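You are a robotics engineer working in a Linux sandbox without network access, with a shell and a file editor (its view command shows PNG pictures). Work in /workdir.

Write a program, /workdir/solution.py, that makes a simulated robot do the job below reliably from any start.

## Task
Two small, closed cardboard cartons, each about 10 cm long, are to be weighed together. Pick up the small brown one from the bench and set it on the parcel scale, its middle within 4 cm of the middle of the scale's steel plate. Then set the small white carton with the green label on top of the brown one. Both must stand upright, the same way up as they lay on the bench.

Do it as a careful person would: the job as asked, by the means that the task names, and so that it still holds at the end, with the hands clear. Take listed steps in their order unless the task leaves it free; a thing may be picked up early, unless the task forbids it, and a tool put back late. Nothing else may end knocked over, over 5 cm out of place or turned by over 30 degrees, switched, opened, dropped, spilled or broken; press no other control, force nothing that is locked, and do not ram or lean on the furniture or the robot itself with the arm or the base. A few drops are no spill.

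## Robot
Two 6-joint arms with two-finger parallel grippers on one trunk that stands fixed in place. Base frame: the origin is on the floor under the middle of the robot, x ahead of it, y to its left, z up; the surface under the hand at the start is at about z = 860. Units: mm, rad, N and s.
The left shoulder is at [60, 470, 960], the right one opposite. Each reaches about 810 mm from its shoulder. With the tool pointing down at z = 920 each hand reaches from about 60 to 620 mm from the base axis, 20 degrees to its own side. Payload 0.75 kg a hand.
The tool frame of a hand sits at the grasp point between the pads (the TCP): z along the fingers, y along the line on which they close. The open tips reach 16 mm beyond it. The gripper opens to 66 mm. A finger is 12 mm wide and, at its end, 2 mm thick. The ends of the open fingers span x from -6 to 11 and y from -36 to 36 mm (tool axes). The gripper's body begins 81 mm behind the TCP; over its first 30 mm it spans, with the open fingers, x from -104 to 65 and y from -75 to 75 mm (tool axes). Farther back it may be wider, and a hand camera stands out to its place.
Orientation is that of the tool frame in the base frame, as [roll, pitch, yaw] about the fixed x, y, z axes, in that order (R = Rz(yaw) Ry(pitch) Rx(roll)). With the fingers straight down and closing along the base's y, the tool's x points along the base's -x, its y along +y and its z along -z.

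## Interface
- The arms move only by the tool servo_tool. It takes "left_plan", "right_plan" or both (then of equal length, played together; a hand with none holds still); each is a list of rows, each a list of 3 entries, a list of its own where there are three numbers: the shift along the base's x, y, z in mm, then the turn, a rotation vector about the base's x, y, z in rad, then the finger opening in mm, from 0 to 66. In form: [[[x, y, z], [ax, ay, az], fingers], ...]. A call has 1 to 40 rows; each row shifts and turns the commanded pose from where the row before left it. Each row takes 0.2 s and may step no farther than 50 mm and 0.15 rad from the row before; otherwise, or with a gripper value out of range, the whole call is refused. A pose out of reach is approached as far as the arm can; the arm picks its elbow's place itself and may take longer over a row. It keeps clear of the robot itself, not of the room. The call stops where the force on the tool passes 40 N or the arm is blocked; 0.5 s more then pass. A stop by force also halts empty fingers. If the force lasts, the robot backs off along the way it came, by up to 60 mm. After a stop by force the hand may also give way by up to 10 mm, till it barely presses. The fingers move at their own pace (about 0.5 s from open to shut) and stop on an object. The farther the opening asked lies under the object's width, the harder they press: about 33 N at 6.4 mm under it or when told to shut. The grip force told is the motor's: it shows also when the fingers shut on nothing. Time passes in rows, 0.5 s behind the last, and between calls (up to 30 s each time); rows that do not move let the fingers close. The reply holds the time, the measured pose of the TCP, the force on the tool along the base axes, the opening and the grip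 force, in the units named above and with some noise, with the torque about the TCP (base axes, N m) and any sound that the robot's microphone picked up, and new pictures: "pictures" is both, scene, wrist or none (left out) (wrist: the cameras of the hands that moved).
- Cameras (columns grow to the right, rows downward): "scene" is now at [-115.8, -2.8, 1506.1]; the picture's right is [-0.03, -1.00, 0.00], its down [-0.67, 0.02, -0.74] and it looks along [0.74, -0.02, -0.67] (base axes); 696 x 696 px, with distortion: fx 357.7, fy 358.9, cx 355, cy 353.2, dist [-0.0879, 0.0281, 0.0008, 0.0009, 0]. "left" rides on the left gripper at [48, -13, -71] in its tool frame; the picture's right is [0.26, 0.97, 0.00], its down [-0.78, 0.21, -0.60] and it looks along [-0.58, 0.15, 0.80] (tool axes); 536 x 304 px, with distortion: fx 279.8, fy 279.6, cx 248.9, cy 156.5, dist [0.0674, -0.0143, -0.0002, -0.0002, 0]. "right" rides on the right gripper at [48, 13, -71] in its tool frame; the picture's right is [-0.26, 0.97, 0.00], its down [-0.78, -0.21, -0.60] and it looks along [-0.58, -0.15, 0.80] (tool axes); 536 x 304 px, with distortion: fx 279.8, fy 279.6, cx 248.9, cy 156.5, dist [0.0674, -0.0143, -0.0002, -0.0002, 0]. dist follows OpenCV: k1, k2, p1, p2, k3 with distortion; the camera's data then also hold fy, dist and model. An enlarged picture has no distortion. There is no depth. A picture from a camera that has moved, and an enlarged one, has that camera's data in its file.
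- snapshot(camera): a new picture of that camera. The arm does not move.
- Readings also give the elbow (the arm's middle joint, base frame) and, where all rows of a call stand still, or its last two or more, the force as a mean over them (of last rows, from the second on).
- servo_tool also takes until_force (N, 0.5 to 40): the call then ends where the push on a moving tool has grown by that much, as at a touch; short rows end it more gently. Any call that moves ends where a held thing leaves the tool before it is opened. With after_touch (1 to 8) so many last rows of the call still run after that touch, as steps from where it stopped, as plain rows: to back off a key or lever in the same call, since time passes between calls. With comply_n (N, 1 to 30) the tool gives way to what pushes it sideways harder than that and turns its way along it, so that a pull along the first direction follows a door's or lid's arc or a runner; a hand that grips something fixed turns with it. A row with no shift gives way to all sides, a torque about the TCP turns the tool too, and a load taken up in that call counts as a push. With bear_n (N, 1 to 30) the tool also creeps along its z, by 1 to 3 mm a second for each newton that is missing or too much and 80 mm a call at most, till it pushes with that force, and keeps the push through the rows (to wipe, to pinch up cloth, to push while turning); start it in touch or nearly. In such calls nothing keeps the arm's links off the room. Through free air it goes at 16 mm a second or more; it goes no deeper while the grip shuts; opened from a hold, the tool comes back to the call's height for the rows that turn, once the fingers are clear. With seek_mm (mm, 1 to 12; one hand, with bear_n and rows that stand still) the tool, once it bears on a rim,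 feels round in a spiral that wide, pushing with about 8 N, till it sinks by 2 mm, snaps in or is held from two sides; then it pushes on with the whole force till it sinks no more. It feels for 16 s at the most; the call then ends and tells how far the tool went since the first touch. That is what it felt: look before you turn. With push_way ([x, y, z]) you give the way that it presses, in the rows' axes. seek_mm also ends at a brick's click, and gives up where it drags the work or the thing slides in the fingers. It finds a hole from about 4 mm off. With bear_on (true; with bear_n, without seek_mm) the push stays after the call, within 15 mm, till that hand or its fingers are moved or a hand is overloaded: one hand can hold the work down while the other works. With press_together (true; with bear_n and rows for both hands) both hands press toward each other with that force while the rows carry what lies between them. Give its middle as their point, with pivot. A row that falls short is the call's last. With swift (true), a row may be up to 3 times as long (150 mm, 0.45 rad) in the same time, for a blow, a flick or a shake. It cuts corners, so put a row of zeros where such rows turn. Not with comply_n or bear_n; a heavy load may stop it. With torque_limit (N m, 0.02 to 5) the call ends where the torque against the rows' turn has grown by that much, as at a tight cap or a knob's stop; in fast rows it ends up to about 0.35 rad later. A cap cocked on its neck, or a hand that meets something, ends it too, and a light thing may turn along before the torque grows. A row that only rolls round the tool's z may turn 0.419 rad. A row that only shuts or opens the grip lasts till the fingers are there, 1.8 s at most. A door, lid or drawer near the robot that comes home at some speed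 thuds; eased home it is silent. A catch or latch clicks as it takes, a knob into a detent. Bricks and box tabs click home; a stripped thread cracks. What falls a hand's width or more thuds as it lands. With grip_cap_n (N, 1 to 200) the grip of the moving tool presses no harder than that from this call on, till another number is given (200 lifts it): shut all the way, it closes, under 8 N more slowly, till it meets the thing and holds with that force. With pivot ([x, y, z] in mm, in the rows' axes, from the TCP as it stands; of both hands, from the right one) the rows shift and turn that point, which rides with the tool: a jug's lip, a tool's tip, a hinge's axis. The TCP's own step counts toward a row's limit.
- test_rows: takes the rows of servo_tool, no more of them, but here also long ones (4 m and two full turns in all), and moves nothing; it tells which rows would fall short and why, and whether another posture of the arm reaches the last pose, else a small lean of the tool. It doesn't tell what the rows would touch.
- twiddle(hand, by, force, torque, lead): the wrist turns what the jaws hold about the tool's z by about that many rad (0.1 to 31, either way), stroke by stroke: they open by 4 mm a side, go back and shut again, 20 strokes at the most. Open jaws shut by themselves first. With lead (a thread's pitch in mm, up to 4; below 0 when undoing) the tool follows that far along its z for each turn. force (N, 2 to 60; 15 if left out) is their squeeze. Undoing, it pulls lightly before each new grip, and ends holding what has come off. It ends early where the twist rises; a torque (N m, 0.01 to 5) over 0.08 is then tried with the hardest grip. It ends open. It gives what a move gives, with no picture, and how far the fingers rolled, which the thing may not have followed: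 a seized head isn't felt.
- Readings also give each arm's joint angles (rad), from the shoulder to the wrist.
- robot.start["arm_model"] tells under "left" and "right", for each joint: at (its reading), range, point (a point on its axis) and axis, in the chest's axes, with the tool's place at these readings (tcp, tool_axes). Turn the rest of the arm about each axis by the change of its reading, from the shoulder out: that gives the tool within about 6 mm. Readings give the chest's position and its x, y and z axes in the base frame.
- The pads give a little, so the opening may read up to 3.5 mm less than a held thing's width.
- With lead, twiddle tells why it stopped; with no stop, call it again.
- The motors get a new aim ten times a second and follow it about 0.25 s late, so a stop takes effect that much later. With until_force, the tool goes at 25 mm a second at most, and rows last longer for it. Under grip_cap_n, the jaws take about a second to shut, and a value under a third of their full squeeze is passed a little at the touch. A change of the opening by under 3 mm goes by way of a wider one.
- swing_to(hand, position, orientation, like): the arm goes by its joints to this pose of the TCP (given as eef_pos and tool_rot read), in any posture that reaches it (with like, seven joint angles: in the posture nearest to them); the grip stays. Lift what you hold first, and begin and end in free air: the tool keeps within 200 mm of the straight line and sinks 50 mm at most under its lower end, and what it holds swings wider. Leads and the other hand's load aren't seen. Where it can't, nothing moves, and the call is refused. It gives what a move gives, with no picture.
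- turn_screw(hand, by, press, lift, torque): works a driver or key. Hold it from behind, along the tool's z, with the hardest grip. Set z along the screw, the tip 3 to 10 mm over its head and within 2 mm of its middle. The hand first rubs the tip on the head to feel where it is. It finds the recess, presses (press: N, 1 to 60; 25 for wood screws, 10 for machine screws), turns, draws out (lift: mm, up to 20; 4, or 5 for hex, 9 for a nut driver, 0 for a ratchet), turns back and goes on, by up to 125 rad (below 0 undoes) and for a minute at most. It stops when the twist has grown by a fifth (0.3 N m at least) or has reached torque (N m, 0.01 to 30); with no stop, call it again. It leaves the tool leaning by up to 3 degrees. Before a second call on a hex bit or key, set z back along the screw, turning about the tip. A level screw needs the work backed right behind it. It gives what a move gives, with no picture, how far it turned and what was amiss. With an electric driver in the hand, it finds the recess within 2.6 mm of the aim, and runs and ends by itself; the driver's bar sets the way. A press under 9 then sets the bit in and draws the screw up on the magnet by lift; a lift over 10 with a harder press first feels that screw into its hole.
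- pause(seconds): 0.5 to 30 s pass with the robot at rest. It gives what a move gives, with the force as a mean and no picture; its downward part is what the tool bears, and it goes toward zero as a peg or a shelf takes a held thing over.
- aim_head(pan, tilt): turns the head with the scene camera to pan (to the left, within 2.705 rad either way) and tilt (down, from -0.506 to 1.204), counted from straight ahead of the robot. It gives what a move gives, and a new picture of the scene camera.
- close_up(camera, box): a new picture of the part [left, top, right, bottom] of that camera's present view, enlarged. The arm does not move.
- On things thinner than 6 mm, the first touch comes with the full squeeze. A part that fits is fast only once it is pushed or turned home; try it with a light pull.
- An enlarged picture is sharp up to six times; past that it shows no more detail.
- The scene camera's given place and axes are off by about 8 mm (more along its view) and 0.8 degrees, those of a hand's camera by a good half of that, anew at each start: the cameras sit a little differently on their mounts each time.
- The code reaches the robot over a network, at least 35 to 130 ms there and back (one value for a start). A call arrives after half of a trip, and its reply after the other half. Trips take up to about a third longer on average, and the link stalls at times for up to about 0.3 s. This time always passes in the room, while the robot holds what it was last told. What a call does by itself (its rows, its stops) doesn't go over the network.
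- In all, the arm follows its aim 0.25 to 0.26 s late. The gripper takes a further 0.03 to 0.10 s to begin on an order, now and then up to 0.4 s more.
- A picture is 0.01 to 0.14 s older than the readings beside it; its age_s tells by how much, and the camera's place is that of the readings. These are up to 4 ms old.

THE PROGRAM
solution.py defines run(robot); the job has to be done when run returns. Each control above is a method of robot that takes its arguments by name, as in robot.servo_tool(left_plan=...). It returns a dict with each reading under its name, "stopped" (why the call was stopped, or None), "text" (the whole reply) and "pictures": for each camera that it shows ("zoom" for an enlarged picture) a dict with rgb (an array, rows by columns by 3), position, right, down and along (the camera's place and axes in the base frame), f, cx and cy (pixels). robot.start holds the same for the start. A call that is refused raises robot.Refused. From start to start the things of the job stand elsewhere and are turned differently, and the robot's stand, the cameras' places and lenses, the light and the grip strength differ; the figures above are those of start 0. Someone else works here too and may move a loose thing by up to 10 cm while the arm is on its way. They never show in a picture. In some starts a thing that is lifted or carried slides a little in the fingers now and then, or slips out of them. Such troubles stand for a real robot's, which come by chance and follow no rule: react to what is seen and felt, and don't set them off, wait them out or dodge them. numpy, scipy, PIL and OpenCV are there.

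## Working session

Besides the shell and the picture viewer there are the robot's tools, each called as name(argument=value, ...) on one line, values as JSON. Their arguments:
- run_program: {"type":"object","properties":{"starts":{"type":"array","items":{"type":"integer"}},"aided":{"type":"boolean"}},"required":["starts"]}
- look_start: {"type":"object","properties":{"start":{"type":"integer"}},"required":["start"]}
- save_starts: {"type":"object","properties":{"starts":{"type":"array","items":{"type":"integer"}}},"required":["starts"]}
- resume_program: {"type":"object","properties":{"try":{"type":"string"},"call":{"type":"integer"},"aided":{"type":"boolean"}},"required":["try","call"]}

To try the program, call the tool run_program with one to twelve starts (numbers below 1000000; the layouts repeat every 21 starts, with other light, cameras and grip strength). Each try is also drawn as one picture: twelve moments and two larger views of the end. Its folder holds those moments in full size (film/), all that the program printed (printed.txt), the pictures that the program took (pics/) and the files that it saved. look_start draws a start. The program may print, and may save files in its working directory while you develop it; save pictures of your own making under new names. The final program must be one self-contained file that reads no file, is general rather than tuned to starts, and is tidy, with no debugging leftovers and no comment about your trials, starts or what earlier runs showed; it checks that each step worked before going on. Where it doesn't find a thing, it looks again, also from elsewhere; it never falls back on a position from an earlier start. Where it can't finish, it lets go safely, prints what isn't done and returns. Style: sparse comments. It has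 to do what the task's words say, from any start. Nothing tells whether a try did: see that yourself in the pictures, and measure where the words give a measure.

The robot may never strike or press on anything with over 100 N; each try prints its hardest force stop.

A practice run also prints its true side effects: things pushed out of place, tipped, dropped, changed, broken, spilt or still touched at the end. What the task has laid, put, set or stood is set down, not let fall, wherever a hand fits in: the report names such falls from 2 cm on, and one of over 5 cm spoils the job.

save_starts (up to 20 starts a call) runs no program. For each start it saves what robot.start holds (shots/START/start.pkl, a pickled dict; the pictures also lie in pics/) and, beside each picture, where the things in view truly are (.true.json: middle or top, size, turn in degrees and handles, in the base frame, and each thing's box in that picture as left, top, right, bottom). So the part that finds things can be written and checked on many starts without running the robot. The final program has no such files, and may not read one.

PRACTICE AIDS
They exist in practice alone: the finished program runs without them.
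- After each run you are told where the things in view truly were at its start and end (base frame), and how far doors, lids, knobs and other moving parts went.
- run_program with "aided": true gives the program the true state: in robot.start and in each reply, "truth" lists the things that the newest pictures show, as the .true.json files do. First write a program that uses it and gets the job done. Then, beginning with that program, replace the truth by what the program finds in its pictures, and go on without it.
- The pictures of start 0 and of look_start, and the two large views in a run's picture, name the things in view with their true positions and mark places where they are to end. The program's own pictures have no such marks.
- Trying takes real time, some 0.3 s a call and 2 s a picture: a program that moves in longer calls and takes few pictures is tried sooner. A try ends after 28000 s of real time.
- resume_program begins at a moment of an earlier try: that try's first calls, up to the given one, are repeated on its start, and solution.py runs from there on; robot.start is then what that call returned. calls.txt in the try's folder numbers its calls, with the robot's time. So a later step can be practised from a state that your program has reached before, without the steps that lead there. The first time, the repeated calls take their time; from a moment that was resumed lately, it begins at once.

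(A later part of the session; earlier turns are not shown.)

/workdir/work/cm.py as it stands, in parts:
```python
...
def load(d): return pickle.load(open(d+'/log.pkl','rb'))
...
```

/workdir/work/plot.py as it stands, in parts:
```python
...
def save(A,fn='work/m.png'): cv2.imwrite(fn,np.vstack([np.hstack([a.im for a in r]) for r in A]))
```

run_program(starts=[116,117,118,119,120,121,122,123,124,125])

```text
start 116: the program ran to its end; ended at 312 s after 209 calls; force stops 0; side effects: none; picture: runs/030_start116/film.png
truly, at the start (base frame, mm): spares carton middle [443.0, 187.0, 882.0], turned -161.0 degrees; parcel scale top [601.0, -73.0, 916.0], turned 2.0 degrees; spares carton middle [571.0, 127.0, 882.0], turned 176.0 degrees; tape measure middle [400.0, -338.0, 893.0], turned -90.0 degrees; label drawer middle [379.0, -40.0, 723.0], slid to 0.0 (shut 0.0, open 360.0); parcel scale middle [602.0, -106.0, 888.0], turned 2.0 degrees; front carton flap middle [714.0, 300.0, 1038.0], turned to 112.0 degrees (shut 0.0, open 112.0)
truly, at the end (base frame, mm): spares carton middle [597.0, -79.0, 938.0], turned -149.0 degrees; spares carton middle [598.0, -80.0, 983.0], turned -150.0 degrees; tape measure middle [400.0, -338.0, 893.0], turned -90.0 degrees; tape drawer middle [378.0, -520.0, 723.0], slid to 0.0 (shut 0.0, open 360.0); packing slip middle [580.0, -460.0, 860.0]; marker pen middle [540.0, -730.0, 869.0], turned -75.0 degrees
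truly, parts that move: label drawer slides from 0 (shut) to 360 (open) mm: 0 at the start, 0 to 0 on the way, 0 at the end; front carton flap turns from 0 (shut) to 112 (open) degrees: 112 at the start, 112 to 112 on the way, 112 at the end; tape drawer slides from 0 (shut) to 360 (open) mm: 0 at the start, 0 to 0 on the way, 0 at the end; right carton flap turns from 0 (shut) to 112 (open) degrees: 112 at the start, 112 to 112 on the way, 112 at the end; left carton flap turns from 0 (shut) to 112 (open) degrees: 112 at the start, 112 to 112 on the way, 112 at the end; back carton flap turns from 0 (shut) to 112 (open) degrees: 112 at the start, 112 to 112 on the way, 112 at the end; tare key slides from 0 (shut) to 2 (open) mm: -0 at the start, -0 to -0 on the way, -0 at the end
The left arm takes the brown carton to a free spot.
The right arm takes the brown carton to its goal.
The left arm takes the white carton to a free spot.
The left arm stopped in row 8 (left hand): the held thing left the tool; the commanded pose is now the measured one
The white carton slipped out.
The left arm takes the white carton to a free spot.
The right arm takes the white carton to its goal.
Done: the white carton stands on the brown one, on the scale.

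start 117: the program ran to its end; ended at 265 s after 183 calls; force stops 0; side effects: none; picture: runs/030_start117/film.png
truly, at the start (base frame, mm): spares carton middle [296.0, 57.0, 882.0], turned -27.0 degrees; parcel scale top [416.0, -171.0, 916.0], turned 83.0 degrees; spares carton middle [545.0, 189.0, 882.0], turned 123.0 degrees; parcel scale middle [448.0, -175.0, 888.0], turned 83.0 degrees; tape measure middle [306.0, -400.0, 893.0], turned -90.0 degrees; tare key middle [594.0, -102.0, 900.0], slid to -0.0 (shut 0.0, open 2.0); label drawer middle [429.0, -40.0, 723.0], slid to 0.0 (shut 0.0, open 360.0)
truly, at the end (base frame, mm): spares carton middle [420.0, -165.0, 938.0], turned -83.0 degrees; parcel scale top [416.0, -171.0, 916.0], turned 83.0 degrees; spares carton middle [423.0, -162.0, 983.0], turned 100.0 degrees; tape measure middle [306.0, -400.0, 893.0], turned -90.0 degrees; tape drawer middle [428.0, -520.0, 723.0], slid to 0.0 (shut 0.0, open 360.0); parcel scale middle [448.0, -175.0, 888.0], turned 83.0 degrees
truly, parts that move: tare key slides from 0 (shut) to 2 (open) mm: -0 at the start, -0 to -0 on the way, -0 at the end; label drawer slides from 0 (shut) to 360 (open) mm: 0 at the start, 0 to 0 on the way, 0 at the end; tape drawer slides from 0 (shut) to 360 (open) mm: 0 at the start, 0 to 0 on the way, 0 at the end; front carton flap turns from 0 (shut) to 112 (open) degrees: 112 at the start, 112 to 112 on the way, 112 at the end; right carton flap turns from 0 (shut) to 112 (open) degrees: 112 at the start, 112 to 112 on the way, 112 at the end; left carton flap turns from 0 (shut) to 112 (open) degrees: 112 at the start, 112 to 112 on the way, 112 at the end
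The right arm takes the brown carton to its goal.
The brown carton isn't where it was expected.
The left arm takes the brown carton to a free spot.
The right arm takes the brown carton to its goal.
The left arm takes the white carton to a free spot.
The right arm takes the white carton to its goal.
Done: the white carton stands on the brown one, on the scale.

start 118: the program ran to its end; ended at 298 s after 211 calls; force stops 0; side effects: none; picture: runs/030_start118/film.png
truly, at the start (base frame, mm): spares carton middle [399.0, 224.0, 882.0], turned 111.0 degrees; parcel scale top [480.0, -67.0, 916.0], turned 77.0 degrees; spares carton middle [600.0, 223.0, 882.0], turned -41.0 degrees; parcel scale middle [512.0, -74.0, 888.0], turned 77.0 degrees; label drawer middle [379.0, -40.0, 723.0], slid to 0.0 (shut 0.0, open 360.0); tape measure middle [400.0, -349.0, 893.0], turned -90.0 degrees; front carton flap middle [714.0, 300.0, 1038.0], turned to 112.0 degrees (shut 0.0, open 112.0); tare key middle [664.0, -16.0, 900.0], slid to -0.0 (shut 0.0, open 2.0)
truly, at the end (base frame, mm): spares carton middle [477.0, -66.0, 938.0], turned 33.0 degrees; parcel scale top [480.0, -67.0, 916.0], turned 77.0 degrees; spares carton middle [479.0, -64.0, 983.0], turned -145.0 degrees; tape measure middle [400.0, -349.0, 893.0], turned -90.0 degrees; tape drawer middle [378.0, -520.0, 723.0], slid to 0.0 (shut 0.0, open 360.0); packing slip middle [580.0, -460.0, 860.0]; marker pen middle [540.0, -730.0, 869.0], turned -75.0 degrees
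truly, parts that move: label drawer slides from 0 (shut) to 360 (open) mm: 0 at the start, 0 to 0 on the way, 0 at the end; front carton flap turns from 0 (shut) to 112 (open) degrees: 112 at the start, 112 to 112 on the way, 112 at the end; tare key slides from 0 (shut) to 2 (open) mm: -0 at the start, -0 to -0 on the way, -0 at the end; tape drawer slides from 0 (shut) to 360 (open) mm: 0 at the start, 0 to 0 on the way, 0 at the end; right carton flap turns from 0 (shut) to 112 (open) degrees: 112 at the start, 112 to 112 on the way, 112 at the end; left carton flap turns from 0 (shut) to 112 (open) degrees: 112 at the start, 112 to 112 on the way, 112 at the end; back carton flap turns from 0 (shut) to 112 (open) degrees: 112 at the start, 112 to 112 on the way, 112 at the end
The left arm takes the brown carton to a free spot.
The right arm takes the brown carton to its goal.
The left arm takes the white carton to a free spot.
The left arm stopped in row 4 (left hand): the held thing left the tool; the commanded pose is now the measured one
The white carton slipped out.
The left arm takes the white carton to a free spot.
The right arm takes the white carton to its goal.
Done: the white carton stands on the brown one, on the scale.

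start 119: the program ran to its end; ended at 209 s after 140 calls; force stops 0; side effects: none; picture: runs/030_start119/film.png
truly, at the start (base frame, mm): spares carton middle [256.0, 118.0, 882.0], turned -140.0 degrees; parcel scale top [498.0, -131.0, 916.0], turned -88.0 degrees; spares carton middle [595.0, 197.0, 882.0], turned -37.0 degrees; tare key middle [334.0, -227.0, 900.0], slid to -0.0 (shut 0.0, open 2.0); parcel scale middle [465.0, -132.0, 888.0], turned -88.0 degrees; tape measure middle [334.0, -350.0, 893.0], turned -90.0 degrees; label drawer middle [379.0, 10.0, 723.0], slid to 0.0 (shut 0.0, open 360.0)
truly, at the end (base frame, mm): spares carton middle [499.0, -126.0, 938.0], turned -88.0 degrees; parcel scale top [498.0, -131.0, 916.0], turned -88.0 degrees; spares carton middle [502.0, -124.0, 983.0], turned -85.0 degrees; tape measure middle [334.0, -350.0, 893.0], turned -90.0 degrees; tare key middle [334.0, -227.0, 900.0], slid to -0.0 (shut 0.0, open 2.0); tape drawer middle [378.0, -470.0, 723.0], slid to 0.0 (shut 0.0, open 360.0); marker pen middle [540.0, -680.0, 869.0], turned -75.0 degrees; packing slip middle [580.0, -410.0, 860.0]
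truly, parts that move: tare key slides from 0 (shut) to 2 (open) mm: -0 at the start, -0 to -0 on the way, -0 at the end; label drawer slides from 0 (shut) to 360 (open) mm: 0 at the start, 0 to 0 on the way, 0 at the end; tape drawer slides from 0 (shut) to 360 (open) mm: 0 at the start, 0 to 0 on the way, 0 at the end; right carton flap turns from 0 (shut) to 112 (open) degrees: 112 at the start, 112 to 112 on the way, 112 at the end; front carton flap turns from 0 (shut) to 112 (open) degrees: 112 at the start, 112 to 112 on the way, 112 at the end; left carton flap turns from 0 (shut) to 112 (open) degrees: 112 at the start, 112 to 112 on the way, 112 at the end; back carton flap turns from 0 (shut) to 112 (open) degrees: 112 at the start, 112 to 112 on the way, 112 at the end
The right arm takes the brown carton to its goal.
The left arm takes the white carton to a free spot.
The right arm takes the white carton to its goal.
Done: the white carton stands on the brown one, on the scale.

start 120: the program ran to its end; ended at 275 s after 183 calls; force stops 0; side effects: none; picture: runs/030_start120/film.png
truly, at the start (base frame, mm): spares carton middle [376.0, 201.0, 882.0], turned -48.0 degrees; parcel scale top [552.0, -127.0, 916.0], turned -174.0 degrees; spares carton middle [555.0, 201.0, 882.0], turned 91.0 degrees; tare key middle [445.0, 30.0, 900.0], slid to -0.0 (shut 0.0, open 2.0); parcel scale middle [549.0, -95.0, 888.0], turned -174.0 degrees; tape measure middle [400.0, -337.0, 893.0], turned -90.0 degrees; label drawer middle [379.0, -40.0, 723.0], slid to 0.0 (shut 0.0, open 360.0); front carton flap middle [714.0, 300.0, 1038.0], turned to 112.0 degrees (shut 0.0, open 112.0)
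truly, at the end (base frame, mm): spares carton middle [560.0, -124.0, 938.0], turned -159.0 degrees; spares carton middle [561.0, -123.0, 983.0], turned 22.0 degrees; tape measure middle [400.0, -337.0, 893.0], turned -90.0 degrees; tape drawer middle [378.0, -520.0, 723.0], slid to 0.0 (shut 0.0, open 360.0); packing slip middle [580.0, -460.0, 860.0]; marker pen middle [540.0, -730.0, 869.0], turned -75.0 degrees
truly, parts that move: tare key slides from 0 (shut) to 2 (open) mm: -0 at the start, -0 to -0 on the way, -0 at the end; label drawer slides from 0 (shut) to 360 (open) mm: 0 at the start, 0 to 0 on the way, 0 at the end; front carton flap turns from 0 (shut) to 112 (open) degrees: 112 at the start, 112 to 112 on the way, 112 at the end; tape drawer slides from 0 (shut) to 360 (open) mm: 0 at the start, 0 to 0 on the way, 0 at the end; right carton flap turns from 0 (shut) to 112 (open) degrees: 112 at the start, 112 to 112 on the way, 112 at the end; left carton flap turns from 0 (shut) to 112 (open) degrees: 112 at the start, 112 to 112 on the way, 112 at the end; back carton flap turns from 0 (shut) to 112 (open) degrees: 112 at the start, 112 to 112 on the way, 112 at the end
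The left arm takes the brown carton to a free spot.
The right arm takes the brown carton to its goal.
The left arm takes the white carton to a free spot.
The right arm takes the white carton to its goal.
Done: the white carton stands on the brown one, on the scale.

start 121: the program ran to its end; ended at 250 s after 159 calls; force stops 0; side effects: none; picture: runs/030_start121/film.png
truly, at the start (base frame, mm): spares carton middle [244.0, 182.0, 882.0], turned -125.0 degrees; parcel scale top [397.0, -113.0, 916.0], turned -95.0 degrees; spares carton middle [423.0, 269.0, 882.0], turned 177.0 degrees; parcel scale middle [365.0, -110.0, 888.0], turned -95.0 degrees; tare key middle [222.0, -189.0, 900.0], slid to -0.0 (shut 0.0, open 2.0); label drawer middle [379.0, 10.0, 723.0], slid to 0.0 (shut 0.0, open 360.0); tape measure middle [275.0, -350.0, 893.0], turned -90.0 degrees; front carton flap middle [714.0, 350.0, 1038.0], turned to 112.0 degrees (shut 0.0, open 112.0)
truly, at the end (base frame, mm): spares carton middle [405.0, -110.0, 938.0], turned -79.0 degrees; parcel scale top [397.0, -113.0, 916.0], turned -95.0 degrees; spares carton middle [416.0, -105.0, 983.0], turned 100.0 degrees; tape measure middle [275.0, -350.0, 893.0], turned -90.0 degrees; tare key middle [222.0, -189.0, 900.0], slid to -0.0 (shut 0.0, open 2.0); tape drawer middle [378.0, -470.0, 723.0], slid to 0.0 (shut 0.0, open 360.0); marker pen middle [540.0, -680.0, 869.0], turned -75.0 degrees; packing slip middle [580.0, -410.0, 860.0]
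truly, parts that move: tare key slides from 0 (shut) to 2 (open) mm: -0 at the start, -0 to -0 on the way, -0 at the end; label drawer slides from 0 (shut) to 360 (open) mm: 0 at the start, 0 to 0 on the way, 0 at the end; front carton flap turns from 0 (shut) to 112 (open) degrees: 112 at the start, 112 to 112 on the way, 112 at the end; tape drawer slides from 0 (shut) to 360 (open) mm: 0 at the start, 0 to 0 on the way, 0 at the end; right carton flap turns from 0 (shut) to 112 (open) degrees: 112 at the start, 112 to 112 on the way, 112 at the end
The right arm takes the brown carton to its goal.
The left arm takes the white carton to a free spot.
The left arm takes the white carton to its goal.
The white carton is no longer where the hand's camera saw it.
The left arm takes the white carton to its goal.
Done: the white carton stands on the brown one, on the scale.

start 122: the program ran to its end; ended at 362 s after 247 calls; force stops 0; side effects: none; picture: runs/030_start122/film.png
truly, at the start (base frame, mm): spares carton middle [492.0, 190.0, 882.0], turned -2.0 degrees; parcel scale top [504.0, -169.0, 916.0], turned 101.0 degrees; spares carton middle [497.0, 82.0, 882.0], turned 65.0 degrees; parcel scale middle [536.0, -163.0, 888.0], turned 101.0 degrees; label drawer middle [379.0, -40.0, 723.0], slid to 0.0 (shut 0.0, open 360.0); tape measure middle [400.0, -437.0, 893.0], turned -90.0 degrees; tare key middle [652.0, -49.0, 900.0], slid to -0.0 (shut 0.0, open 2.0)
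truly, at the end (base frame, mm): spares carton middle [507.0, -162.0, 938.0], turned 162.0 degrees; spares carton middle [509.0, -161.0, 983.0], turned 162.0 degrees; tape measure middle [400.0, -437.0, 893.0], turned -90.0 degrees; tape drawer middle [379.0, -520.0, 723.0], slid to 0.0 (shut 0.0, open 360.0); packing slip middle [580.0, -460.0, 860.0]; marker pen middle [540.0, -730.0, 869.0], turned -75.0 degrees
truly, parts that move: label drawer slides from 0 (shut) to 360 (open) mm: 0 at the start, 0 to 0 on the way, 0 at the end; tare key slides from 0 (shut) to 2 (open) mm: -0 at the start, -0 to -0 on the way, -0 at the end; tape drawer slides from 0 (shut) to 360 (open) mm: 0 at the start, 0 to 0 on the way, 0 at the end; front carton flap turns from 0 (shut) to 112 (open) degrees: 112 at the start, 112 to 112 on the way, 112 at the end; right carton flap turns from 0 (shut) to 112 (open) degrees: 112 at the start, 112 to 112 on the way, 112 at the end; left carton flap turns from 0 (shut) to 112 (open) degrees: 112 at the start, 112 to 112 on the way, 112 at the end
The left arm takes the brown carton to a free spot.
The left arm stopped in row 9 (left hand): the held thing left the tool; the commanded pose is now the measured one
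The brown carton slipped out.
The left arm takes the brown carton to a free spot.
The left arm stopped in row 8 (left hand): the held thing left the tool; the commanded pose is now the measured one
The brown carton slipped out.
The left arm takes the brown carton to a free spot.
The right arm takes the brown carton to its goal.
The left arm takes the white carton to a free spot.
The right arm takes the white carton to its goal.
Done: the white carton stands on the brown one, on the scale.

start 123: the program ran to its end; ended at 207 s after 135 calls; force stops 0; side effects: none; picture: runs/030_start123/film.png
truly, at the start (base frame, mm): spares carton middle [423.0, 241.0, 882.0], turned -58.0 degrees; parcel scale top [487.0, -38.0, 916.0], turned 80.0 degrees; spares carton middle [630.0, 205.0, 882.0], turned -154.0 degrees; parcel scale middle [519.0, -44.0, 888.0], turned 80.0 degrees; label drawer middle [379.0, 10.0, 723.0], slid to 0.0 (shut 0.0, open 360.0); tape measure middle [464.0, -350.0, 893.0], turned -90.0 degrees; front carton flap middle [714.0, 350.0, 1038.0], turned to 112.0 degrees (shut 0.0, open 112.0); tare key middle [668.0, 22.0, 900.0], slid to -0.0 (shut 0.0, open 2.0)
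truly, at the end (base frame, mm): spares carton middle [486.0, -37.0, 938.0], turned -145.0 degrees; spares carton middle [487.0, -41.0, 983.0], turned 125.0 degrees; tape measure middle [464.0, -350.0, 893.0], turned -90.0 degrees; tape drawer middle [378.0, -470.0, 723.0], slid to 0.0 (shut 0.0, open 360.0); marker pen middle [540.0, -680.0, 869.0], turned -75.0 degrees; packing slip middle [580.0, -410.0, 860.0]
truly, parts that move: label drawer slides from 0 (shut) to 360 (open) mm: 0 at the start, 0 to 0 on the way, 0 at the end; front carton flap turns from 0 (shut) to 112 (open) degrees: 112 at the start, 112 to 112 on the way, 112 at the end; tare key slides from 0 (shut) to 2 (open) mm: -0 at the start, -0 to -0 on the way, -0 at the end; tape drawer slides from 0 (shut) to 360 (open) mm: 0 at the start, 0 to 0 on the way, 0 at the end; right carton flap turns from 0 (shut) to 112 (open) degrees: 112 at the start, 112 to 112 on the way, 112 at the end; left carton flap turns from 0 (shut) to 112 (open) degrees: 112 at the start, 112 to 112 on the way, 112 at the end; back carton flap turns from 0 (shut) to 112 (open) degrees: 112 at the start, 112 to 112 on the way, 112 at the end
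The left arm takes the brown carton to a free spot.
The right arm takes the brown carton to its goal.
The left arm takes the white carton to its goal.
Done: the white carton stands on the brown one, on the scale.

start 124: the program ran to its end; ended at 317 s after 212 calls; force stops 0; side effects: none; picture: runs/030_start124/film.png
truly, at the start (base frame, mm): spares carton middle [346.0, 273.0, 882.0], turned -176.0 degrees; parcel scale top [552.0, -124.0, 916.0], turned 81.0 degrees; spares carton middle [548.0, 203.0, 882.0], turned 110.0 degrees; label drawer middle [379.0, -40.0, 723.0], slid to 0.0 (shut 0.0, open 360.0); parcel scale middle [584.0, -130.0, 888.0], turned 81.0 degrees; front carton flap middle [714.0, 300.0, 1038.0], turned to 112.0 degrees (shut 0.0, open 112.0); tape measure middle [352.0, -400.0, 893.0], turned -90.0 degrees
truly, at the end (base frame, mm): spares carton middle [549.0, -125.0, 938.0], turned 34.0 degrees; spares carton middle [550.0, -128.0, 983.0], turned 35.0 degrees; tape measure middle [352.0, -400.0, 893.0], turned -90.0 degrees; tape drawer middle [379.0, -520.0, 723.0], slid to 0.0 (shut 0.0, open 360.0); packing slip middle [580.0, -460.0, 860.0]; marker pen middle [540.0, -730.0, 869.0], turned -75.0 degrees
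truly, parts that move: label drawer slides from 0 (shut) to 360 (open) mm: 0 at the start, 0 to 0 on the way, 0 at the end; front carton flap turns from 0 (shut) to 112 (open) degrees: 112 at the start, 112 to 112 on the way, 112 at the end; tape drawer slides from 0 (shut) to 360 (open) mm: 0 at the start, 0 to 0 on the way, 0 at the end; right carton flap turns from 0 (shut) to 112 (open) degrees: 112 at the start, 112 to 112 on the way, 112 at the end; left carton flap turns from 0 (shut) to 112 (open) degrees: 112 at the start, 112 to 112 on the way, 112 at the end; back carton flap turns from 0 (shut) to 112 (open) degrees: 112 at the start, 112 to 112 on the way, 112 at the end; tare key slides from 0 (shut) to 2 (open) mm: -0 at the start, -0 to -0 on the way, -0 at the end
The left arm takes the brown carton to a free spot.
The left arm stopped in row 8 (left hand): the held thing left the tool; the commanded pose is now the measured one
The brown carton slipped out.
The left arm takes the brown carton to a free spot.
The right arm takes the brown carton to its goal.
The left arm takes the white carton to a free spot.
The right arm takes the white carton to its goal.
Done: the white carton stands on the brown one, on the scale.

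start 125: the program ran to its end; ended at 222 s after 146 calls; force stops 0; side effects: none; picture: runs/030_start125/film.png
truly, at the start (base frame, mm): spares carton middle [304.0, 155.0, 882.0], turned 36.0 degrees; parcel scale top [493.0, -134.0, 916.0], turned 94.0 degrees; spares carton middle [565.0, 252.0, 882.0], turned -94.0 degrees; parcel scale middle [525.0, -131.0, 888.0], turned 94.0 degrees; label drawer middle [379.0, -40.0, 723.0], slid to 0.0 (shut 0.0, open 360.0); tape measure middle [400.0, -354.0, 893.0], turned -90.0 degrees; front carton flap middle [714.0, 300.0, 1038.0], turned to 112.0 degrees (shut 0.0, open 112.0); tare key middle [654.0, -31.0, 900.0], slid to -0.0 (shut 0.0, open 2.0)
truly, at the end (base frame, mm): spares carton middle [504.0, -131.0, 938.0], turned -26.0 degrees; spares carton middle [507.0, -130.0, 983.0], turned -26.0 degrees; tape measure middle [400.0, -354.0, 893.0], turned -90.0 degrees; tape drawer middle [379.0, -520.0, 723.0], slid to 0.0 (shut 0.0, open 360.0); packing slip middle [580.0, -460.0, 860.0]; marker pen middle [540.0, -730.0, 869.0], turned -75.0 degrees
truly, parts that move: label drawer slides from 0 (shut) to 360 (open) mm: 0 at the start, 0 to 0 on the way, 0 at the end; front carton flap turns from 0 (shut) to 112 (open) degrees: 112 at the start, 112 to 112 on the way, 112 at the end; tare key slides from 0 (shut) to 2 (open) mm: -0 at the start, -0 to -0 on the way, -0 at the end; tape drawer slides from 0 (shut) to 360 (open) mm: 0 at the start, 0 to 0 on the way, 0 at the end; right carton flap turns from 0 (shut) to 112 (open) degrees: 112 at the start, 112 to 112 on the way, 112 at the end; left carton flap turns from 0 (shut) to 112 (open) degrees: 112 at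 the start, 112 to 112 on the way, 112 at the end; back carton flap turns from 0 (shut) to 112 (open) degrees: 112 at the start, 112 to 112 on the way, 112 at the end
The right arm takes the brown carton to its goal.
The left arm takes the white carton to a free spot.
The right arm takes the white carton to its goal.
Done: the white carton stands on the brown one, on the scale.
```

```bash
cd /workdir && ls runs/030_start122 runs/030_start122/film && ls runs/030_start122/pics | tail -8; cmp solution.py work/final_candidate1.py && echo same
```

```text
runs/030_start122:
calls.txt
film
film.png
pics
printed.txt
solution.py

runs/030_start122/film:
00_0s.png
01_30s.png
02_46s.png
03_72s.png
04_96s.png
05_123s.png
06_145s.png
07_178s.png
08_224s.png
09_265s.png
10_310s.png
11_362s.png
277_zoom.json
277_zoom.png
278_zoom.json
278_zoom.png
279_zoom.json
279_zoom.png
280_zoom.json
280_zoom.png
same
```

View /workdir/runs/030_start122/film.png

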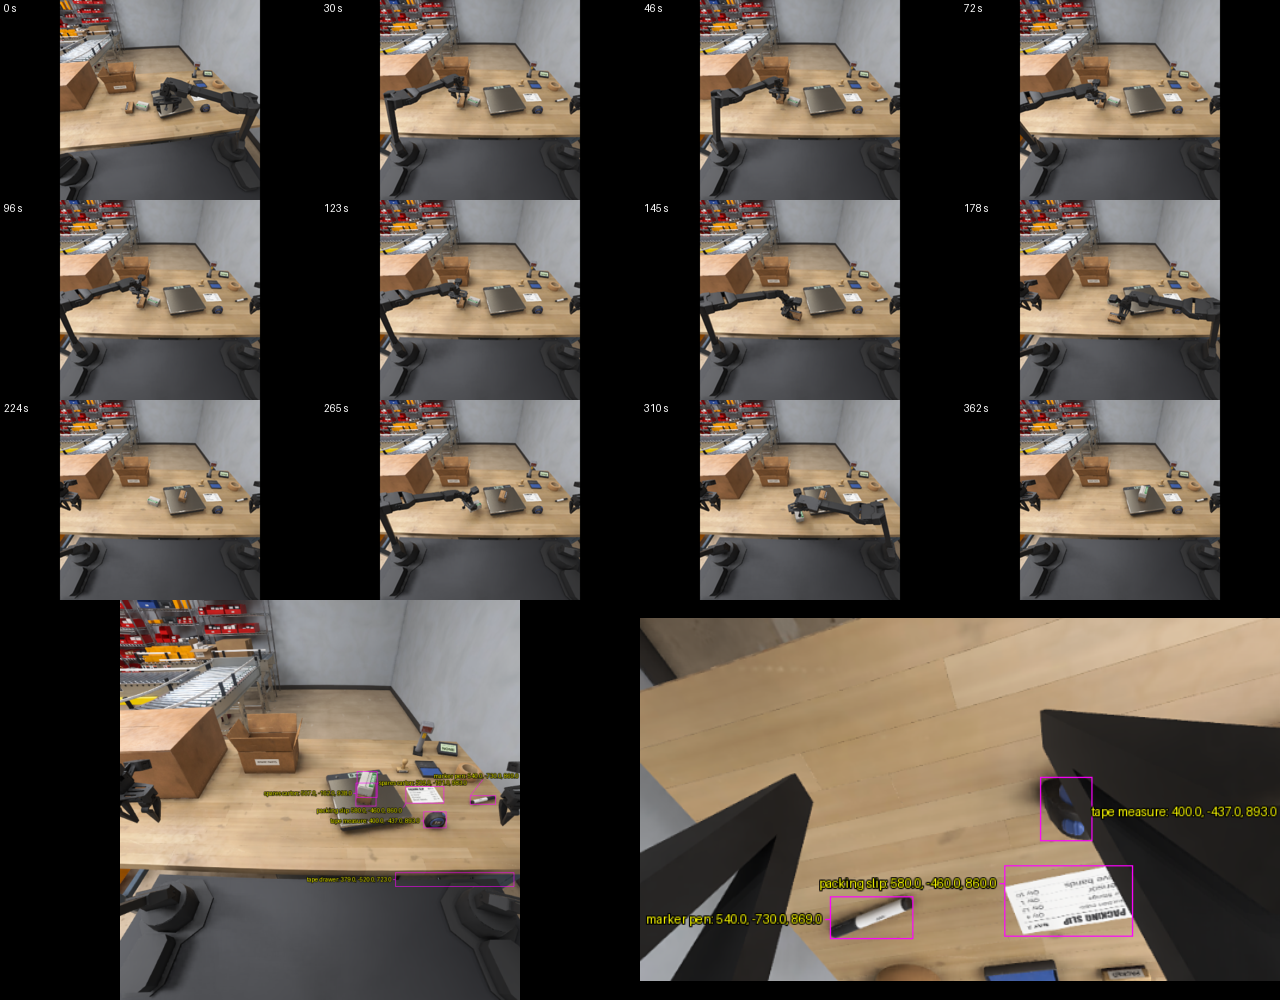

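```bash
cd /workdir && for s in 116 122; do echo == $s; ls runs/030_start$s/pics | grep png | tr '\n' ' '; echo; done; cat runs/030_start122/pics/280_zoom.json; grep -n "close_up" runs/030_start122/calls.txt | head -80 | cut -c1-140
```

```text
== 116
000_left.png 000_right.png 000_scene.png 004_scene.png 005_zoom.png 006_zoom.png 007_zoom.png 009_zoom.png 010_zoom.png 013_left.png 015_left.png 018_left.png 020_left.png 029_left.png 033_left.png 053_scene.png 054_zoom.png 055_zoom.png 056_zoom.png 059_right.png 062_right.png 064_right.png 067_right.png 077_right.png 081_right.png 084_right.png 086_right.png 108_scene.png 109_zoom.png 110_zoom.png 111_zoom.png 114_left.png 116_left.png 118_left.png 120_left.png 129_left.png 133_left.png 143_scene.png 144_zoom.png 145_zoom.png 146_zoom.png 149_left.png 151_left.png 153_left.png 155_left.png 164_left.png 167_left.png 169_left.png 187_scene.png 188_zoom.png 189_zoom.png 190_zoom.png 193_right.png 195_right.png 197_right.png 199_right.png 208_right.png 211_right.png 213_right.png 216_right.png 217_zoom.png 235_scene.png 236_zoom.png 237_zoom.png 238_zoom.png 239_zoom.png 
== 122
000_left.png 000_right.png 000_scene.png 004_scene.png 005_zoom.png 006_zoom.png 007_zoom.png 009_zoom.png 010_zoom.png 013_left.png 015_left.png 018_left.png 020_left.png 029_left.png 042_scene.png 043_zoom.png 044_zoom.png 045_zoom.png 048_left.png 050_left.png 053_left.png 057_left.png 059_left.png 069_left.png 081_scene.png 082_zoom.png 083_zoom.png 084_zoom.png 087_left.png 089_left.png 091_left.png 094_left.png 103_left.png 106_left.png 109_left.png 111_left.png 114_left.png 132_scene.png 133_zoom.png 134_zoom.png 135_zoom.png 138_right.png 140_right.png 142_right.png 144_right.png 153_right.png 156_right.png 159_right.png 161_right.png 179_scene.png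 180_zoom.png 181_zoom.png 182_zoom.png 185_left.png 187_left.png 189_left.png 191_left.png 200_left.png 203_left.png 206_left.png 208_left.png 210_left.png 212_left.png 227_scene.png 228_zoom.png 229_zoom.png 230_zoom.png 232_right.png 235_right.png 237_right.png 239_right.png 247_right.png 251_right.png 253_right.png 255_right.png 256_zoom.png 276_scene.png 277_zoom.png 278_zoom.png 279_zoom.png 280_zoom.png 
{"position": [-119.1, 0.0, 1500.4], "right": [0.0005, -1.0, 0.0], "down": [-0.717, -0.0004, -0.6971], "along": [0.6971, 0.0004, -0.717], "f": 2105.1, "cx": -88.7, "cy": 463.0, "age_s": 0.103}4:4 10.7 s close_up
5:5 10.9 s close_up
6:6 14.8 s close_up
7:7 15.6 s close_up
8:8 19.6 s close_up
35:35 61.2 s close_up
36:36 61.4 s close_up
37:37 62.3 s close_up
68:68 105.8 s close_up
69:69 105.9 s close_up
70:70 106.7 s close_up
112:112 165.8 s close_up
113:113 165.9 s close_up
114:114 166.8 s close_up
154:154 224.6 s close_up
155:155 224.8 s close_up
156:156 225.7 s close_up
198:198 293.1 s close_up
199:199 293.2 s close_up
200:200 294.3 s close_up
224:224 336.5 s close_up
244:244 359.4 s close_up
245:245 359.5 s close_up
246:246 360.4 s close_up
247:247 362.2 s close_up
```

```bash
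cd /workdir && cat > work/endsheet.py <<'EOF'
import sys, re, glob, json, os
import numpy as np, cv2
from PIL import Image, ImageDraw
def proj(c, p):
    d = np.array(p, float) - c['position']
    z = d @ c['along']
    return c['cx'] + c['f'] * (d @ c['right']) / z, c['cy'] + c['f'] * (d @ c['down']) / z, c['f'] / z
def crop(path, p, half=85, size=250):
    c = json.load(open(path.replace('.png', '.json')))
    im = Image.open(path).convert('RGB')
    u, v, s = proj(c, p)
    r = half * s
    if not (r * .5 < u < im.width - r * .5 and r * .5 < v < im.height - r * .5): return None, 0
    return im.crop((int(u - r), int(v - r), int(u + r), int(v + r))).resize((size, size), Image.LANCZOS), s
def best(paths, p):
    got = [crop(q, p) for q in paths]
    got = [g for g in got if g[0] is not None]
    return max(got, key=lambda g: g[1])[0] if got else Image.new('RGB', (250, 250))
T = {116: ([443,187],[571,127],[597,-79]), 117: ([296,57],[545,189],[420,-165]), 118: ([399,224],[600,223],[477,-66]),
     119: ([256,118],[595,197],[499,-126]), 120: ([376,201],[555,201],[560,-124]), 121: ([244,182],[423,269],[405,-110]),
     122: ([492,190],[497,82],[507,-162]), 123: ([423,241],[630,205],[486,-37]), 124: ([346,273],[548,203],[549,-125]), 125: ([304,155],[565,252],[504,-131])}
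for name, ss in (('a', list(T)[:5]), ('b', list(T)[5:])):
    sheet = Image.new('RGB', (1000, 250 * len(ss)))
    for r, s in enumerate(ss):
        files = sorted(glob.glob(f'runs/030_start{s}/pics/*.png'))
        groups = []
        for f in files:
            if f.endswith('scene.png'): groups.append([])
            elif f.endswith('zoom.png') and groups:
                c = json.load(open(f.replace('.png', '.json')))
                groups[-1].append(f)
        groups = [g for g in groups if g]
        b, w, e = T[s]
        tiles = [best(groups[0][:6], b + [890]), best(groups[0][:6], w + [890]), best(groups[-2][:3], e + [945]), best(groups[-1], e + [965])]
        for k, t in enumerate(tiles):
            sheet.paste(t, (250 * k, 250 * r))
            ImageDraw.Draw(sheet).text((250 * k + 4, 250 * r + 4), f"{s} " + ['brown start', 'white start', 'brown on scale', 'end'][k], fill=(255, 255, 0))
    sheet.save(f'work/endsheet_{name}.png')
EOF
python work/endsheet.py
```

```text
(no output)
```

View /workdir/work/endsheet_a.png

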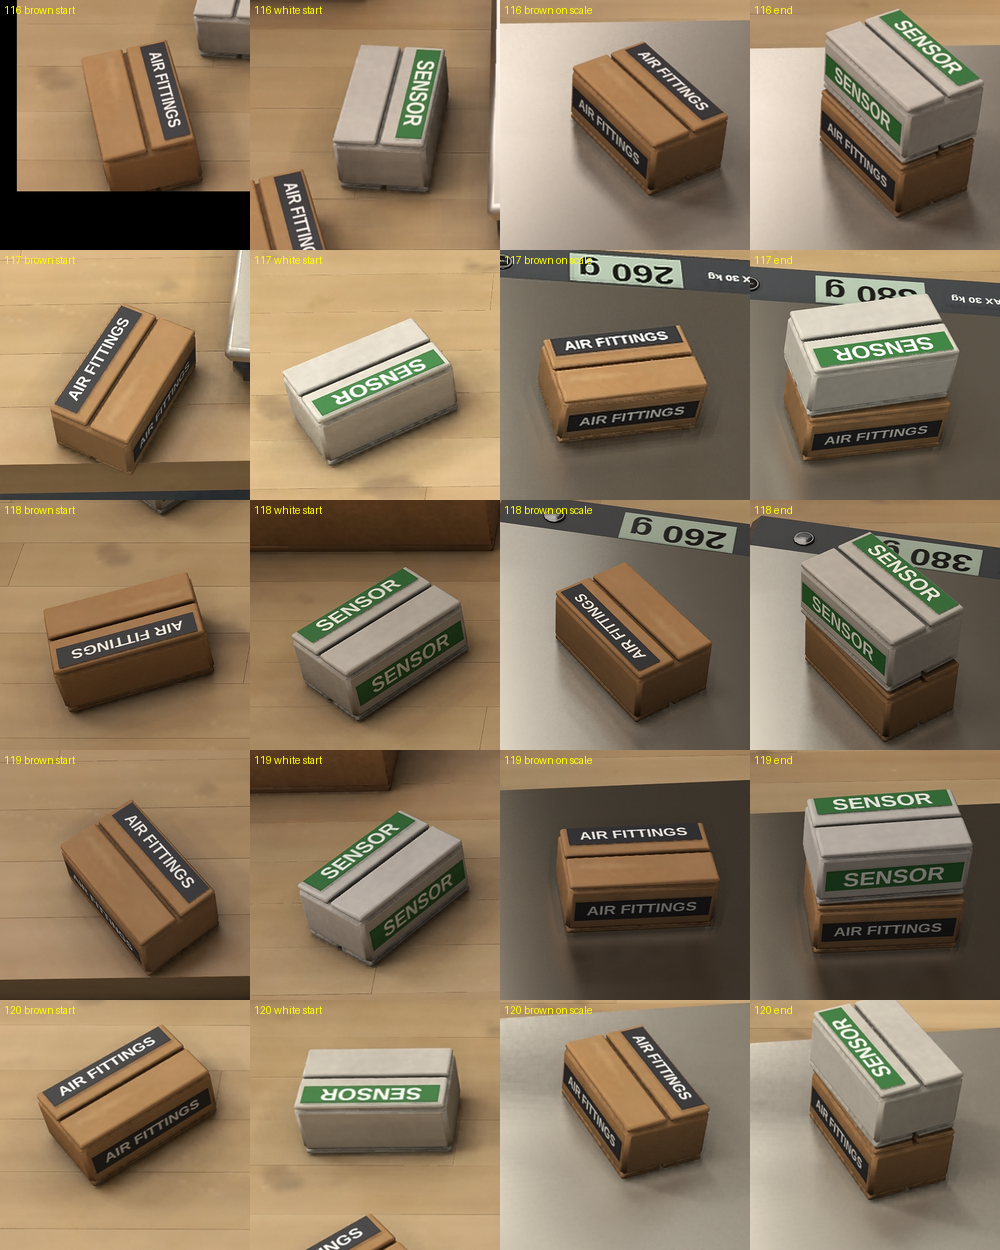

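View /workdir/work/endsheet_b.png

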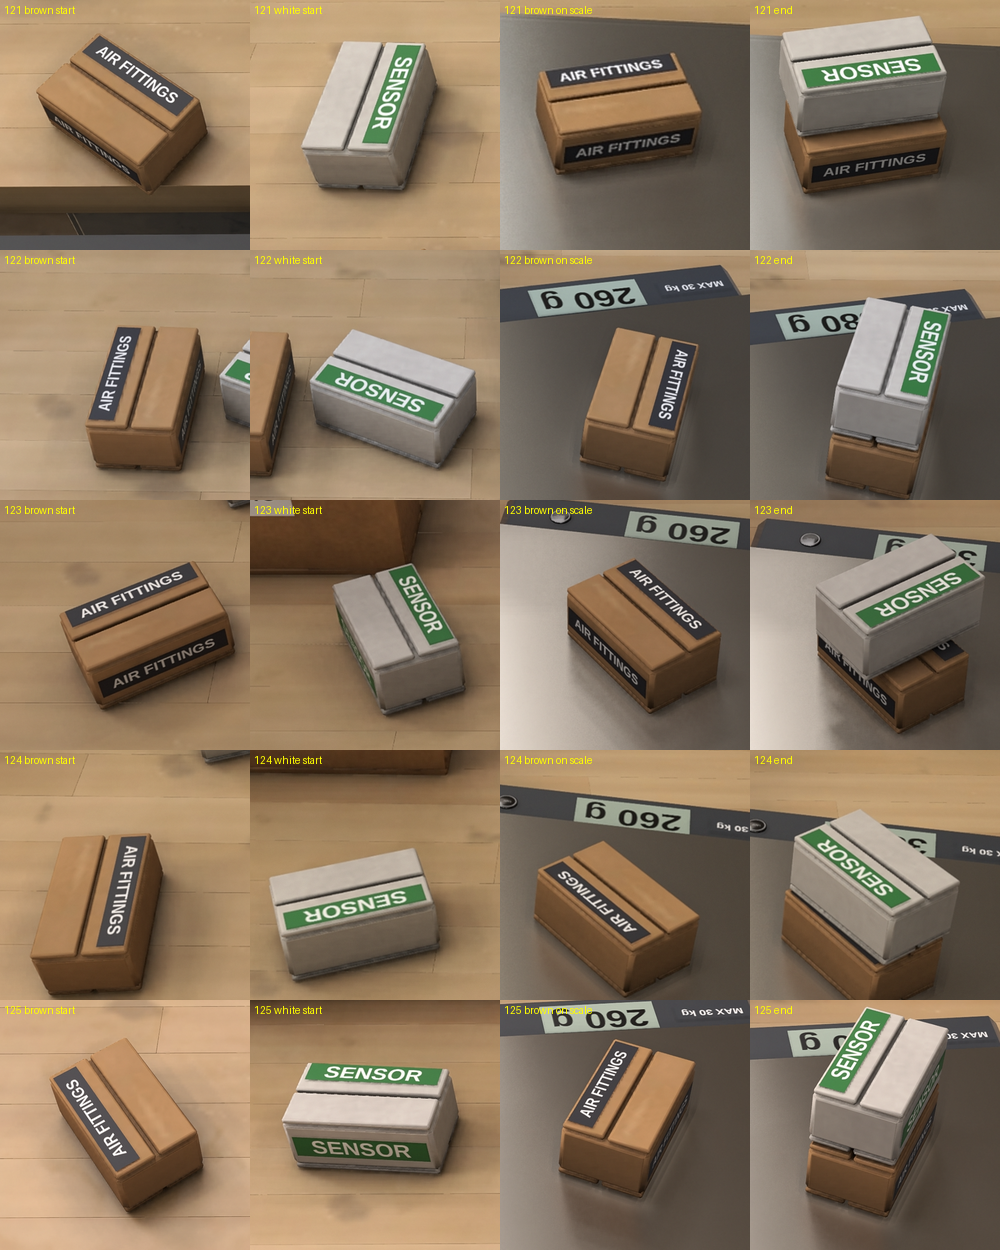

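```bash
cd /workdir && cat > work/endsheet2.py <<'EOF'
import glob
from PIL import Image, ImageDraw
ss = list(range(105, 116))
sheet = Image.new('RGB', (6 * 230, 4 * 230))
for i, s in enumerate(ss):
    files = sorted(glob.glob(f'runs/028_start{s}/pics/*.png'))
    groups = []
    for f in files:
        if f.endswith('scene.png'): groups.append([])
        elif f.endswith('zoom.png') and groups: groups[-1].append(f)
    groups = [g for g in groups if g]
    print(s, [x.split('/')[-1] for x in groups[-2]], [x.split('/')[-1] for x in groups[-1]])
    for k, f in enumerate((groups[-2][1], groups[-1][-1])):
        t = Image.open(f).convert('RGB'); t.thumbnail((230, 230))
        x, y = (i % 3 * 2 + k) * 230, i // 3 * 230
        sheet.paste(t, (x, y)); ImageDraw.Draw(sheet).text((x + 3, y + 3), f"{s} {['before','end'][k]}", fill=(255, 255, 0))
sheet.save('work/endsheet_c.png')
EOF
python work/endsheet2.py; for d in runs/028_start* runs/030_start*; do cmp -s $d/solution.py solution.py && v=same || v=DIFF; echo $d $v slips=$(grep -c "slipped out" $d/printed.txt) $(tail -1 $d/printed.txt | cut -c1-30); done; cat runs/028_start113/printed.txt
```

```text
105 ['155_zoom.png', '156_zoom.png', '157_zoom.png', '186_zoom.png'] ['206_zoom.png', '207_zoom.png', '208_zoom.png', '209_zoom.png']
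106 ['230_zoom.png', '231_zoom.png', '232_zoom.png', '258_zoom.png'] ['275_zoom.png', '276_zoom.png', '277_zoom.png', '278_zoom.png']
107 ['170_zoom.png', '171_zoom.png', '172_zoom.png', '199_zoom.png'] ['218_zoom.png', '219_zoom.png', '220_zoom.png', '221_zoom.png']
108 ['172_zoom.png', '173_zoom.png', '174_zoom.png', '202_zoom.png'] ['221_zoom.png', '222_zoom.png', '223_zoom.png', '224_zoom.png']
109 ['157_zoom.png', '158_zoom.png', '159_zoom.png', '191_zoom.png'] ['210_zoom.png', '211_zoom.png', '212_zoom.png', '213_zoom.png']
110 ['164_zoom.png', '165_zoom.png', '166_zoom.png', '193_zoom.png'] ['211_zoom.png', '212_zoom.png', '213_zoom.png', '214_zoom.png']
111 ['163_zoom.png', '164_zoom.png', '165_zoom.png', '192_zoom.png'] ['210_zoom.png', '211_zoom.png', '212_zoom.png', '213_zoom.png']
112 ['159_zoom.png', '160_zoom.png', '161_zoom.png', '188_zoom.png'] ['208_zoom.png', '209_zoom.png', '210_zoom.png', '211_zoom.png']
113 ['126_zoom.png', '127_zoom.png', '128_zoom.png', '156_zoom.png'] ['173_zoom.png', '174_zoom.png', '175_zoom.png', '176_zoom.png']
114 ['352_zoom.png', '353_zoom.png', '354_zoom.png', '379_zoom.png'] ['397_zoom.png', '398_zoom.png', '399_zoom.png', '400_zoom.png']
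115 ['164_zoom.png', '165_zoom.png', '166_zoom.png', '193_zoom.png'] ['213_zoom.png', '214_zoom.png', '215_zoom.png', '216_zoom.png']
runs/028_start105 same slips=1 Done: the white carton stands
runs/028_start106 same slips=2 Done: the white carton stands
runs/028_start107 same slips=0 Done: the white carton stands
runs/028_start108 same slips=0 Done: the white carton stands
runs/028_start109 same slips=0 Done: the white carton stands
runs/028_start110 same slips=0 Done: the white carton stands
runs/028_start111 same slips=0 Done: the white carton stands
runs/028_start112 same slips=0 Done: the white carton stands
runs/028_start113 same slips=0 Done: the white carton stands
runs/028_start114 same slips=2 Done: the white carton stands
runs/028_start115 same slips=0 Done: the white carton stands
runs/030_start116 same slips=1 Done: the white carton stands
runs/030_start117 same slips=0 Done: the white carton stands
runs/030_start118 same slips=1 Done: the white carton stands
runs/030_start119 same slips=0 Done: the white carton stands
runs/030_start120 same slips=0 Done: the white carton stands
runs/030_start121 same slips=0 Done: the white carton stands
runs/030_start122 same slips=2 Done: the white carton stands
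runs/030_start123 same slips=0 Done: the white carton stands
runs/030_start124 same slips=1 Done: the white carton stands
runs/030_start125 same slips=0 Done: the white carton stands
The left arm takes the brown carton to its goal.
The left arm takes the white carton to a free spot.
The left arm stopped in row 11 (left hand): the force on the tool passed its limit at 40 N (the readings are from after the stop); the commanded pose is now the measured one
The left arm stopped in row 15 (left hand): the force on the tool passed its limit at 40 N (the readings are from after the stop); the commanded pose is now the measured one
The left arm stopped in row 9 (left hand): the force on the tool passed its limit at 40 N (the readings are from after the stop); the commanded pose is now the measured one
The left arm stopped in row 16 (left hand): the force on the tool passed its limit at 40 N (the readings are from after the stop); the commanded pose is now the measured one
The right arm takes the white carton to its goal.
Done: the white carton stands on the brown one, on the scale.
```

View /workdir/work/endsheet_c.png

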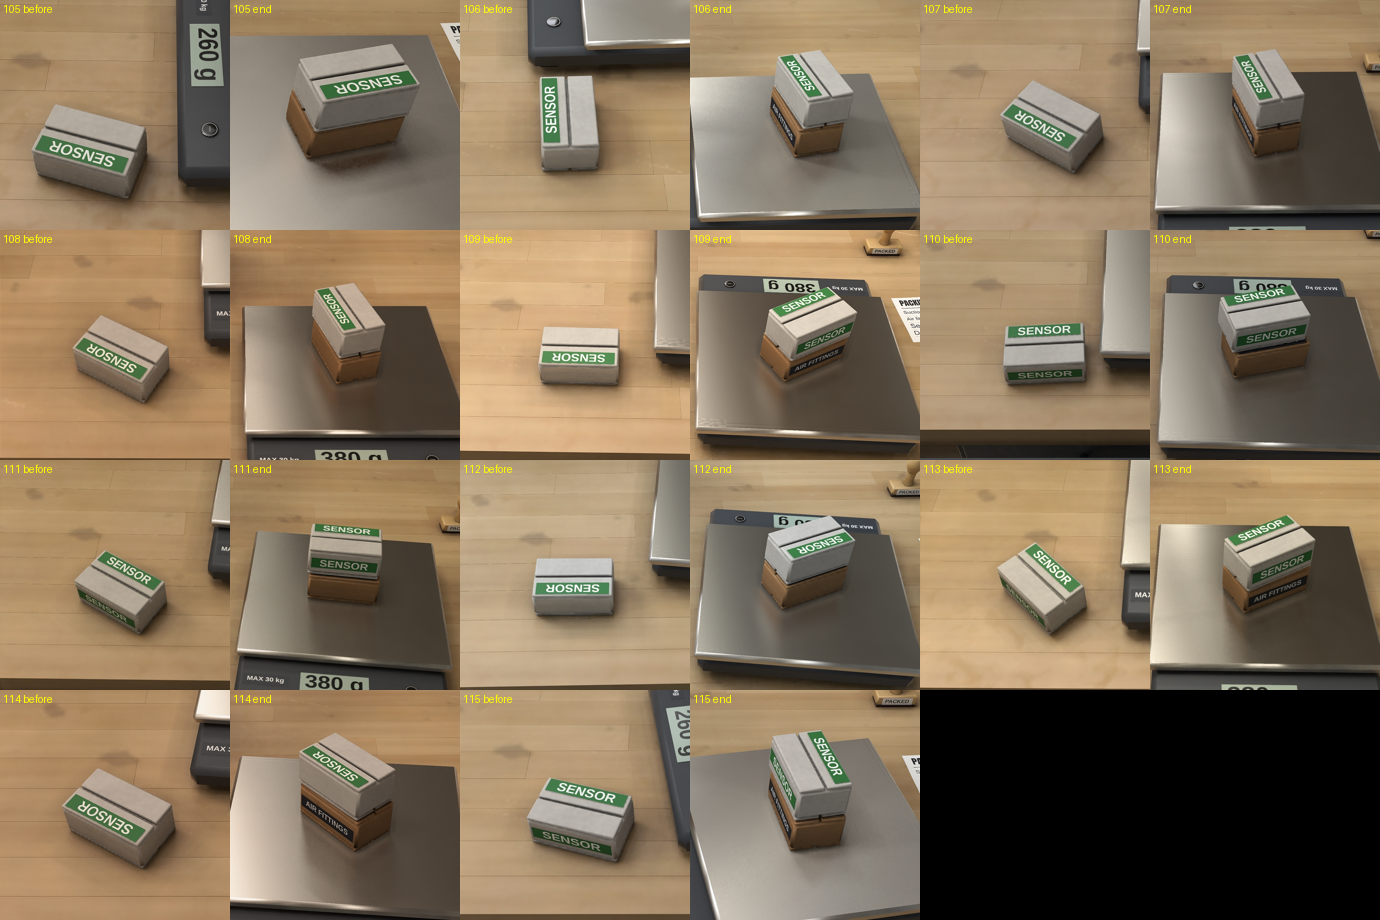

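```bash
cd /workdir && sed -e 's/groups\[-2\]\[1\], groups\[-1\]\[-1\]/groups[-2][0], groups[-2][2]/' -e "s/'before','end'/'a','b'/" -e 's/endsheet_c/endsheet_d/' work/endsheet2.py > work/endsheet3.py && python work/endsheet3.py >/dev/null; grep -n "#" solution.py | head -80; grep -nE "open\(|truth|pickle|imwrite|imread|np\.load|np\.save" solution.py
```

```text
30:# The print on each lid's label, one character per square millimetre.
31:SHADES = " .:-=+*#%@"
36:   .%@=  :@+.%@%%%%-   .#@%%%*:%*=%%@@%%%%%@%%++%-=@%: =%=.=%%%%*:.-#%%%#-.
37:   =%#*  :@+.%*..-%*   .##....:@*..:%*....+@=..+@-=@@+.=%=-%#-:+%+.*@=:=*-.
38:  .#*=%: :@+.%*. :%*   .##. . :@*  :%*    +@-  +@-=@#%-=%=*@-  .-:.+@*-::. .
39:  :@=.%= :@+.%%##%#:   .#@###+:@*  :%*    +@-  +@-=%=#*=%=*%:.-+*=.:*%@%*-.
40: .+@#*%#.:@+.%#=*@=    .#%===-:@*  .%*    +@-  +@-=%-+%*%=*%-.=#%#:..:=*@*.
41: .%%++*%::@+.%* .##.   .##    :@*  .%*    +@-  +%-=%::#@@-=@*:.:##-++:.-%#.
42: -@=  .%+:@+.%*  -@+   .##    :%*  :%*    +@-  +%-=%: =@@-.*%##%%+:+%%#%%=.
51:     :*%%%%%#- .#@@@@@@@+:*@@+.  =%*..+%@@@@%+   -#@@@@@*:  -%@@@@@%*-.
52:    .+%#+-=#%*..#@*=====-.*@@%-  =@*.:%@+--*@%: :#@#=-=%@#. -%%#++*#%*-.
53:    .+%*: .:=- .#%=      .*@@@*. =@*.-%%:  .==. +@#:   :%@= -%*-..:+#*-.
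54:    .+%%+-..   .#%=      .*@#%%-.=@*.-%@*-.    .#@+     *@* -@*-..:+%*-.
55:     -*%%%#*-. .#@#*****:.*@++@#:=@*..+@@@%*=. :%@=     +@#.=@%*++*%%*:
56:      :=*#%%%+ .#@%%%%%#-.*@+-#%=+@*. .-*#%@@#::%@-     =@#.=@@@@@@%*:.
57:        .:-*%%:.#%+..... .*%+.=%#*@*.    .:+%@+.#@=     +@#.-@%*+*%#=.
58:    .-=:   -#%-.#%=      .*%+..*@%@*.:=-   .*@*.*@#.   .#@+ -@%-.-*%*-.
59:    :*%*-::+%%:.#%+::::::.*%+  -%@@*.+@%-..-#@+ -%@+:.:*@%: -@%-..=##+:
60:    .=#%%#%%%*..#%%%%%%%#-*%+  .*@@*.:#@@%%%@#:  =%@%%%@%-  -@%:..:*%#=.
61:     .-+###*=:  =*******+:=+-   :++=  :+##%#+:    :+###+:   :*+.  .-++-.
196:# A carton's pose is that of its middle: x along it, z through the lid, the lid's label towards +y.
197:# A face's frame has x along its longer side and z outwards; the lid comes first.
344:# The lid, and where a lid would lie that bore the label of the carton's flank.
354:    # How far a fit may stray from its guess, in shifts and turns along the label's axes.
389:                # A long straight edge scores all along its length, a lid only in one place.
544:    # Outer, end and inner edge of a finger in tool axes, y counted from its pad.
567:        # The fingers are dark in every picture; what lies behind them is bright in at least one.
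706:        # Someone may have moved it; a large difference counts as the head's error only when it comes up again.
806:        # Flaps of open boxes lean out over the bench.
838:# How far the wrist gets from the shoulder: with ease, at the most, and as commanded.
841:# Per joint: its give in rad per N m, and the torques that overcome its friction in either sense.
1604:        # The pads square the carton up and centre it.
```

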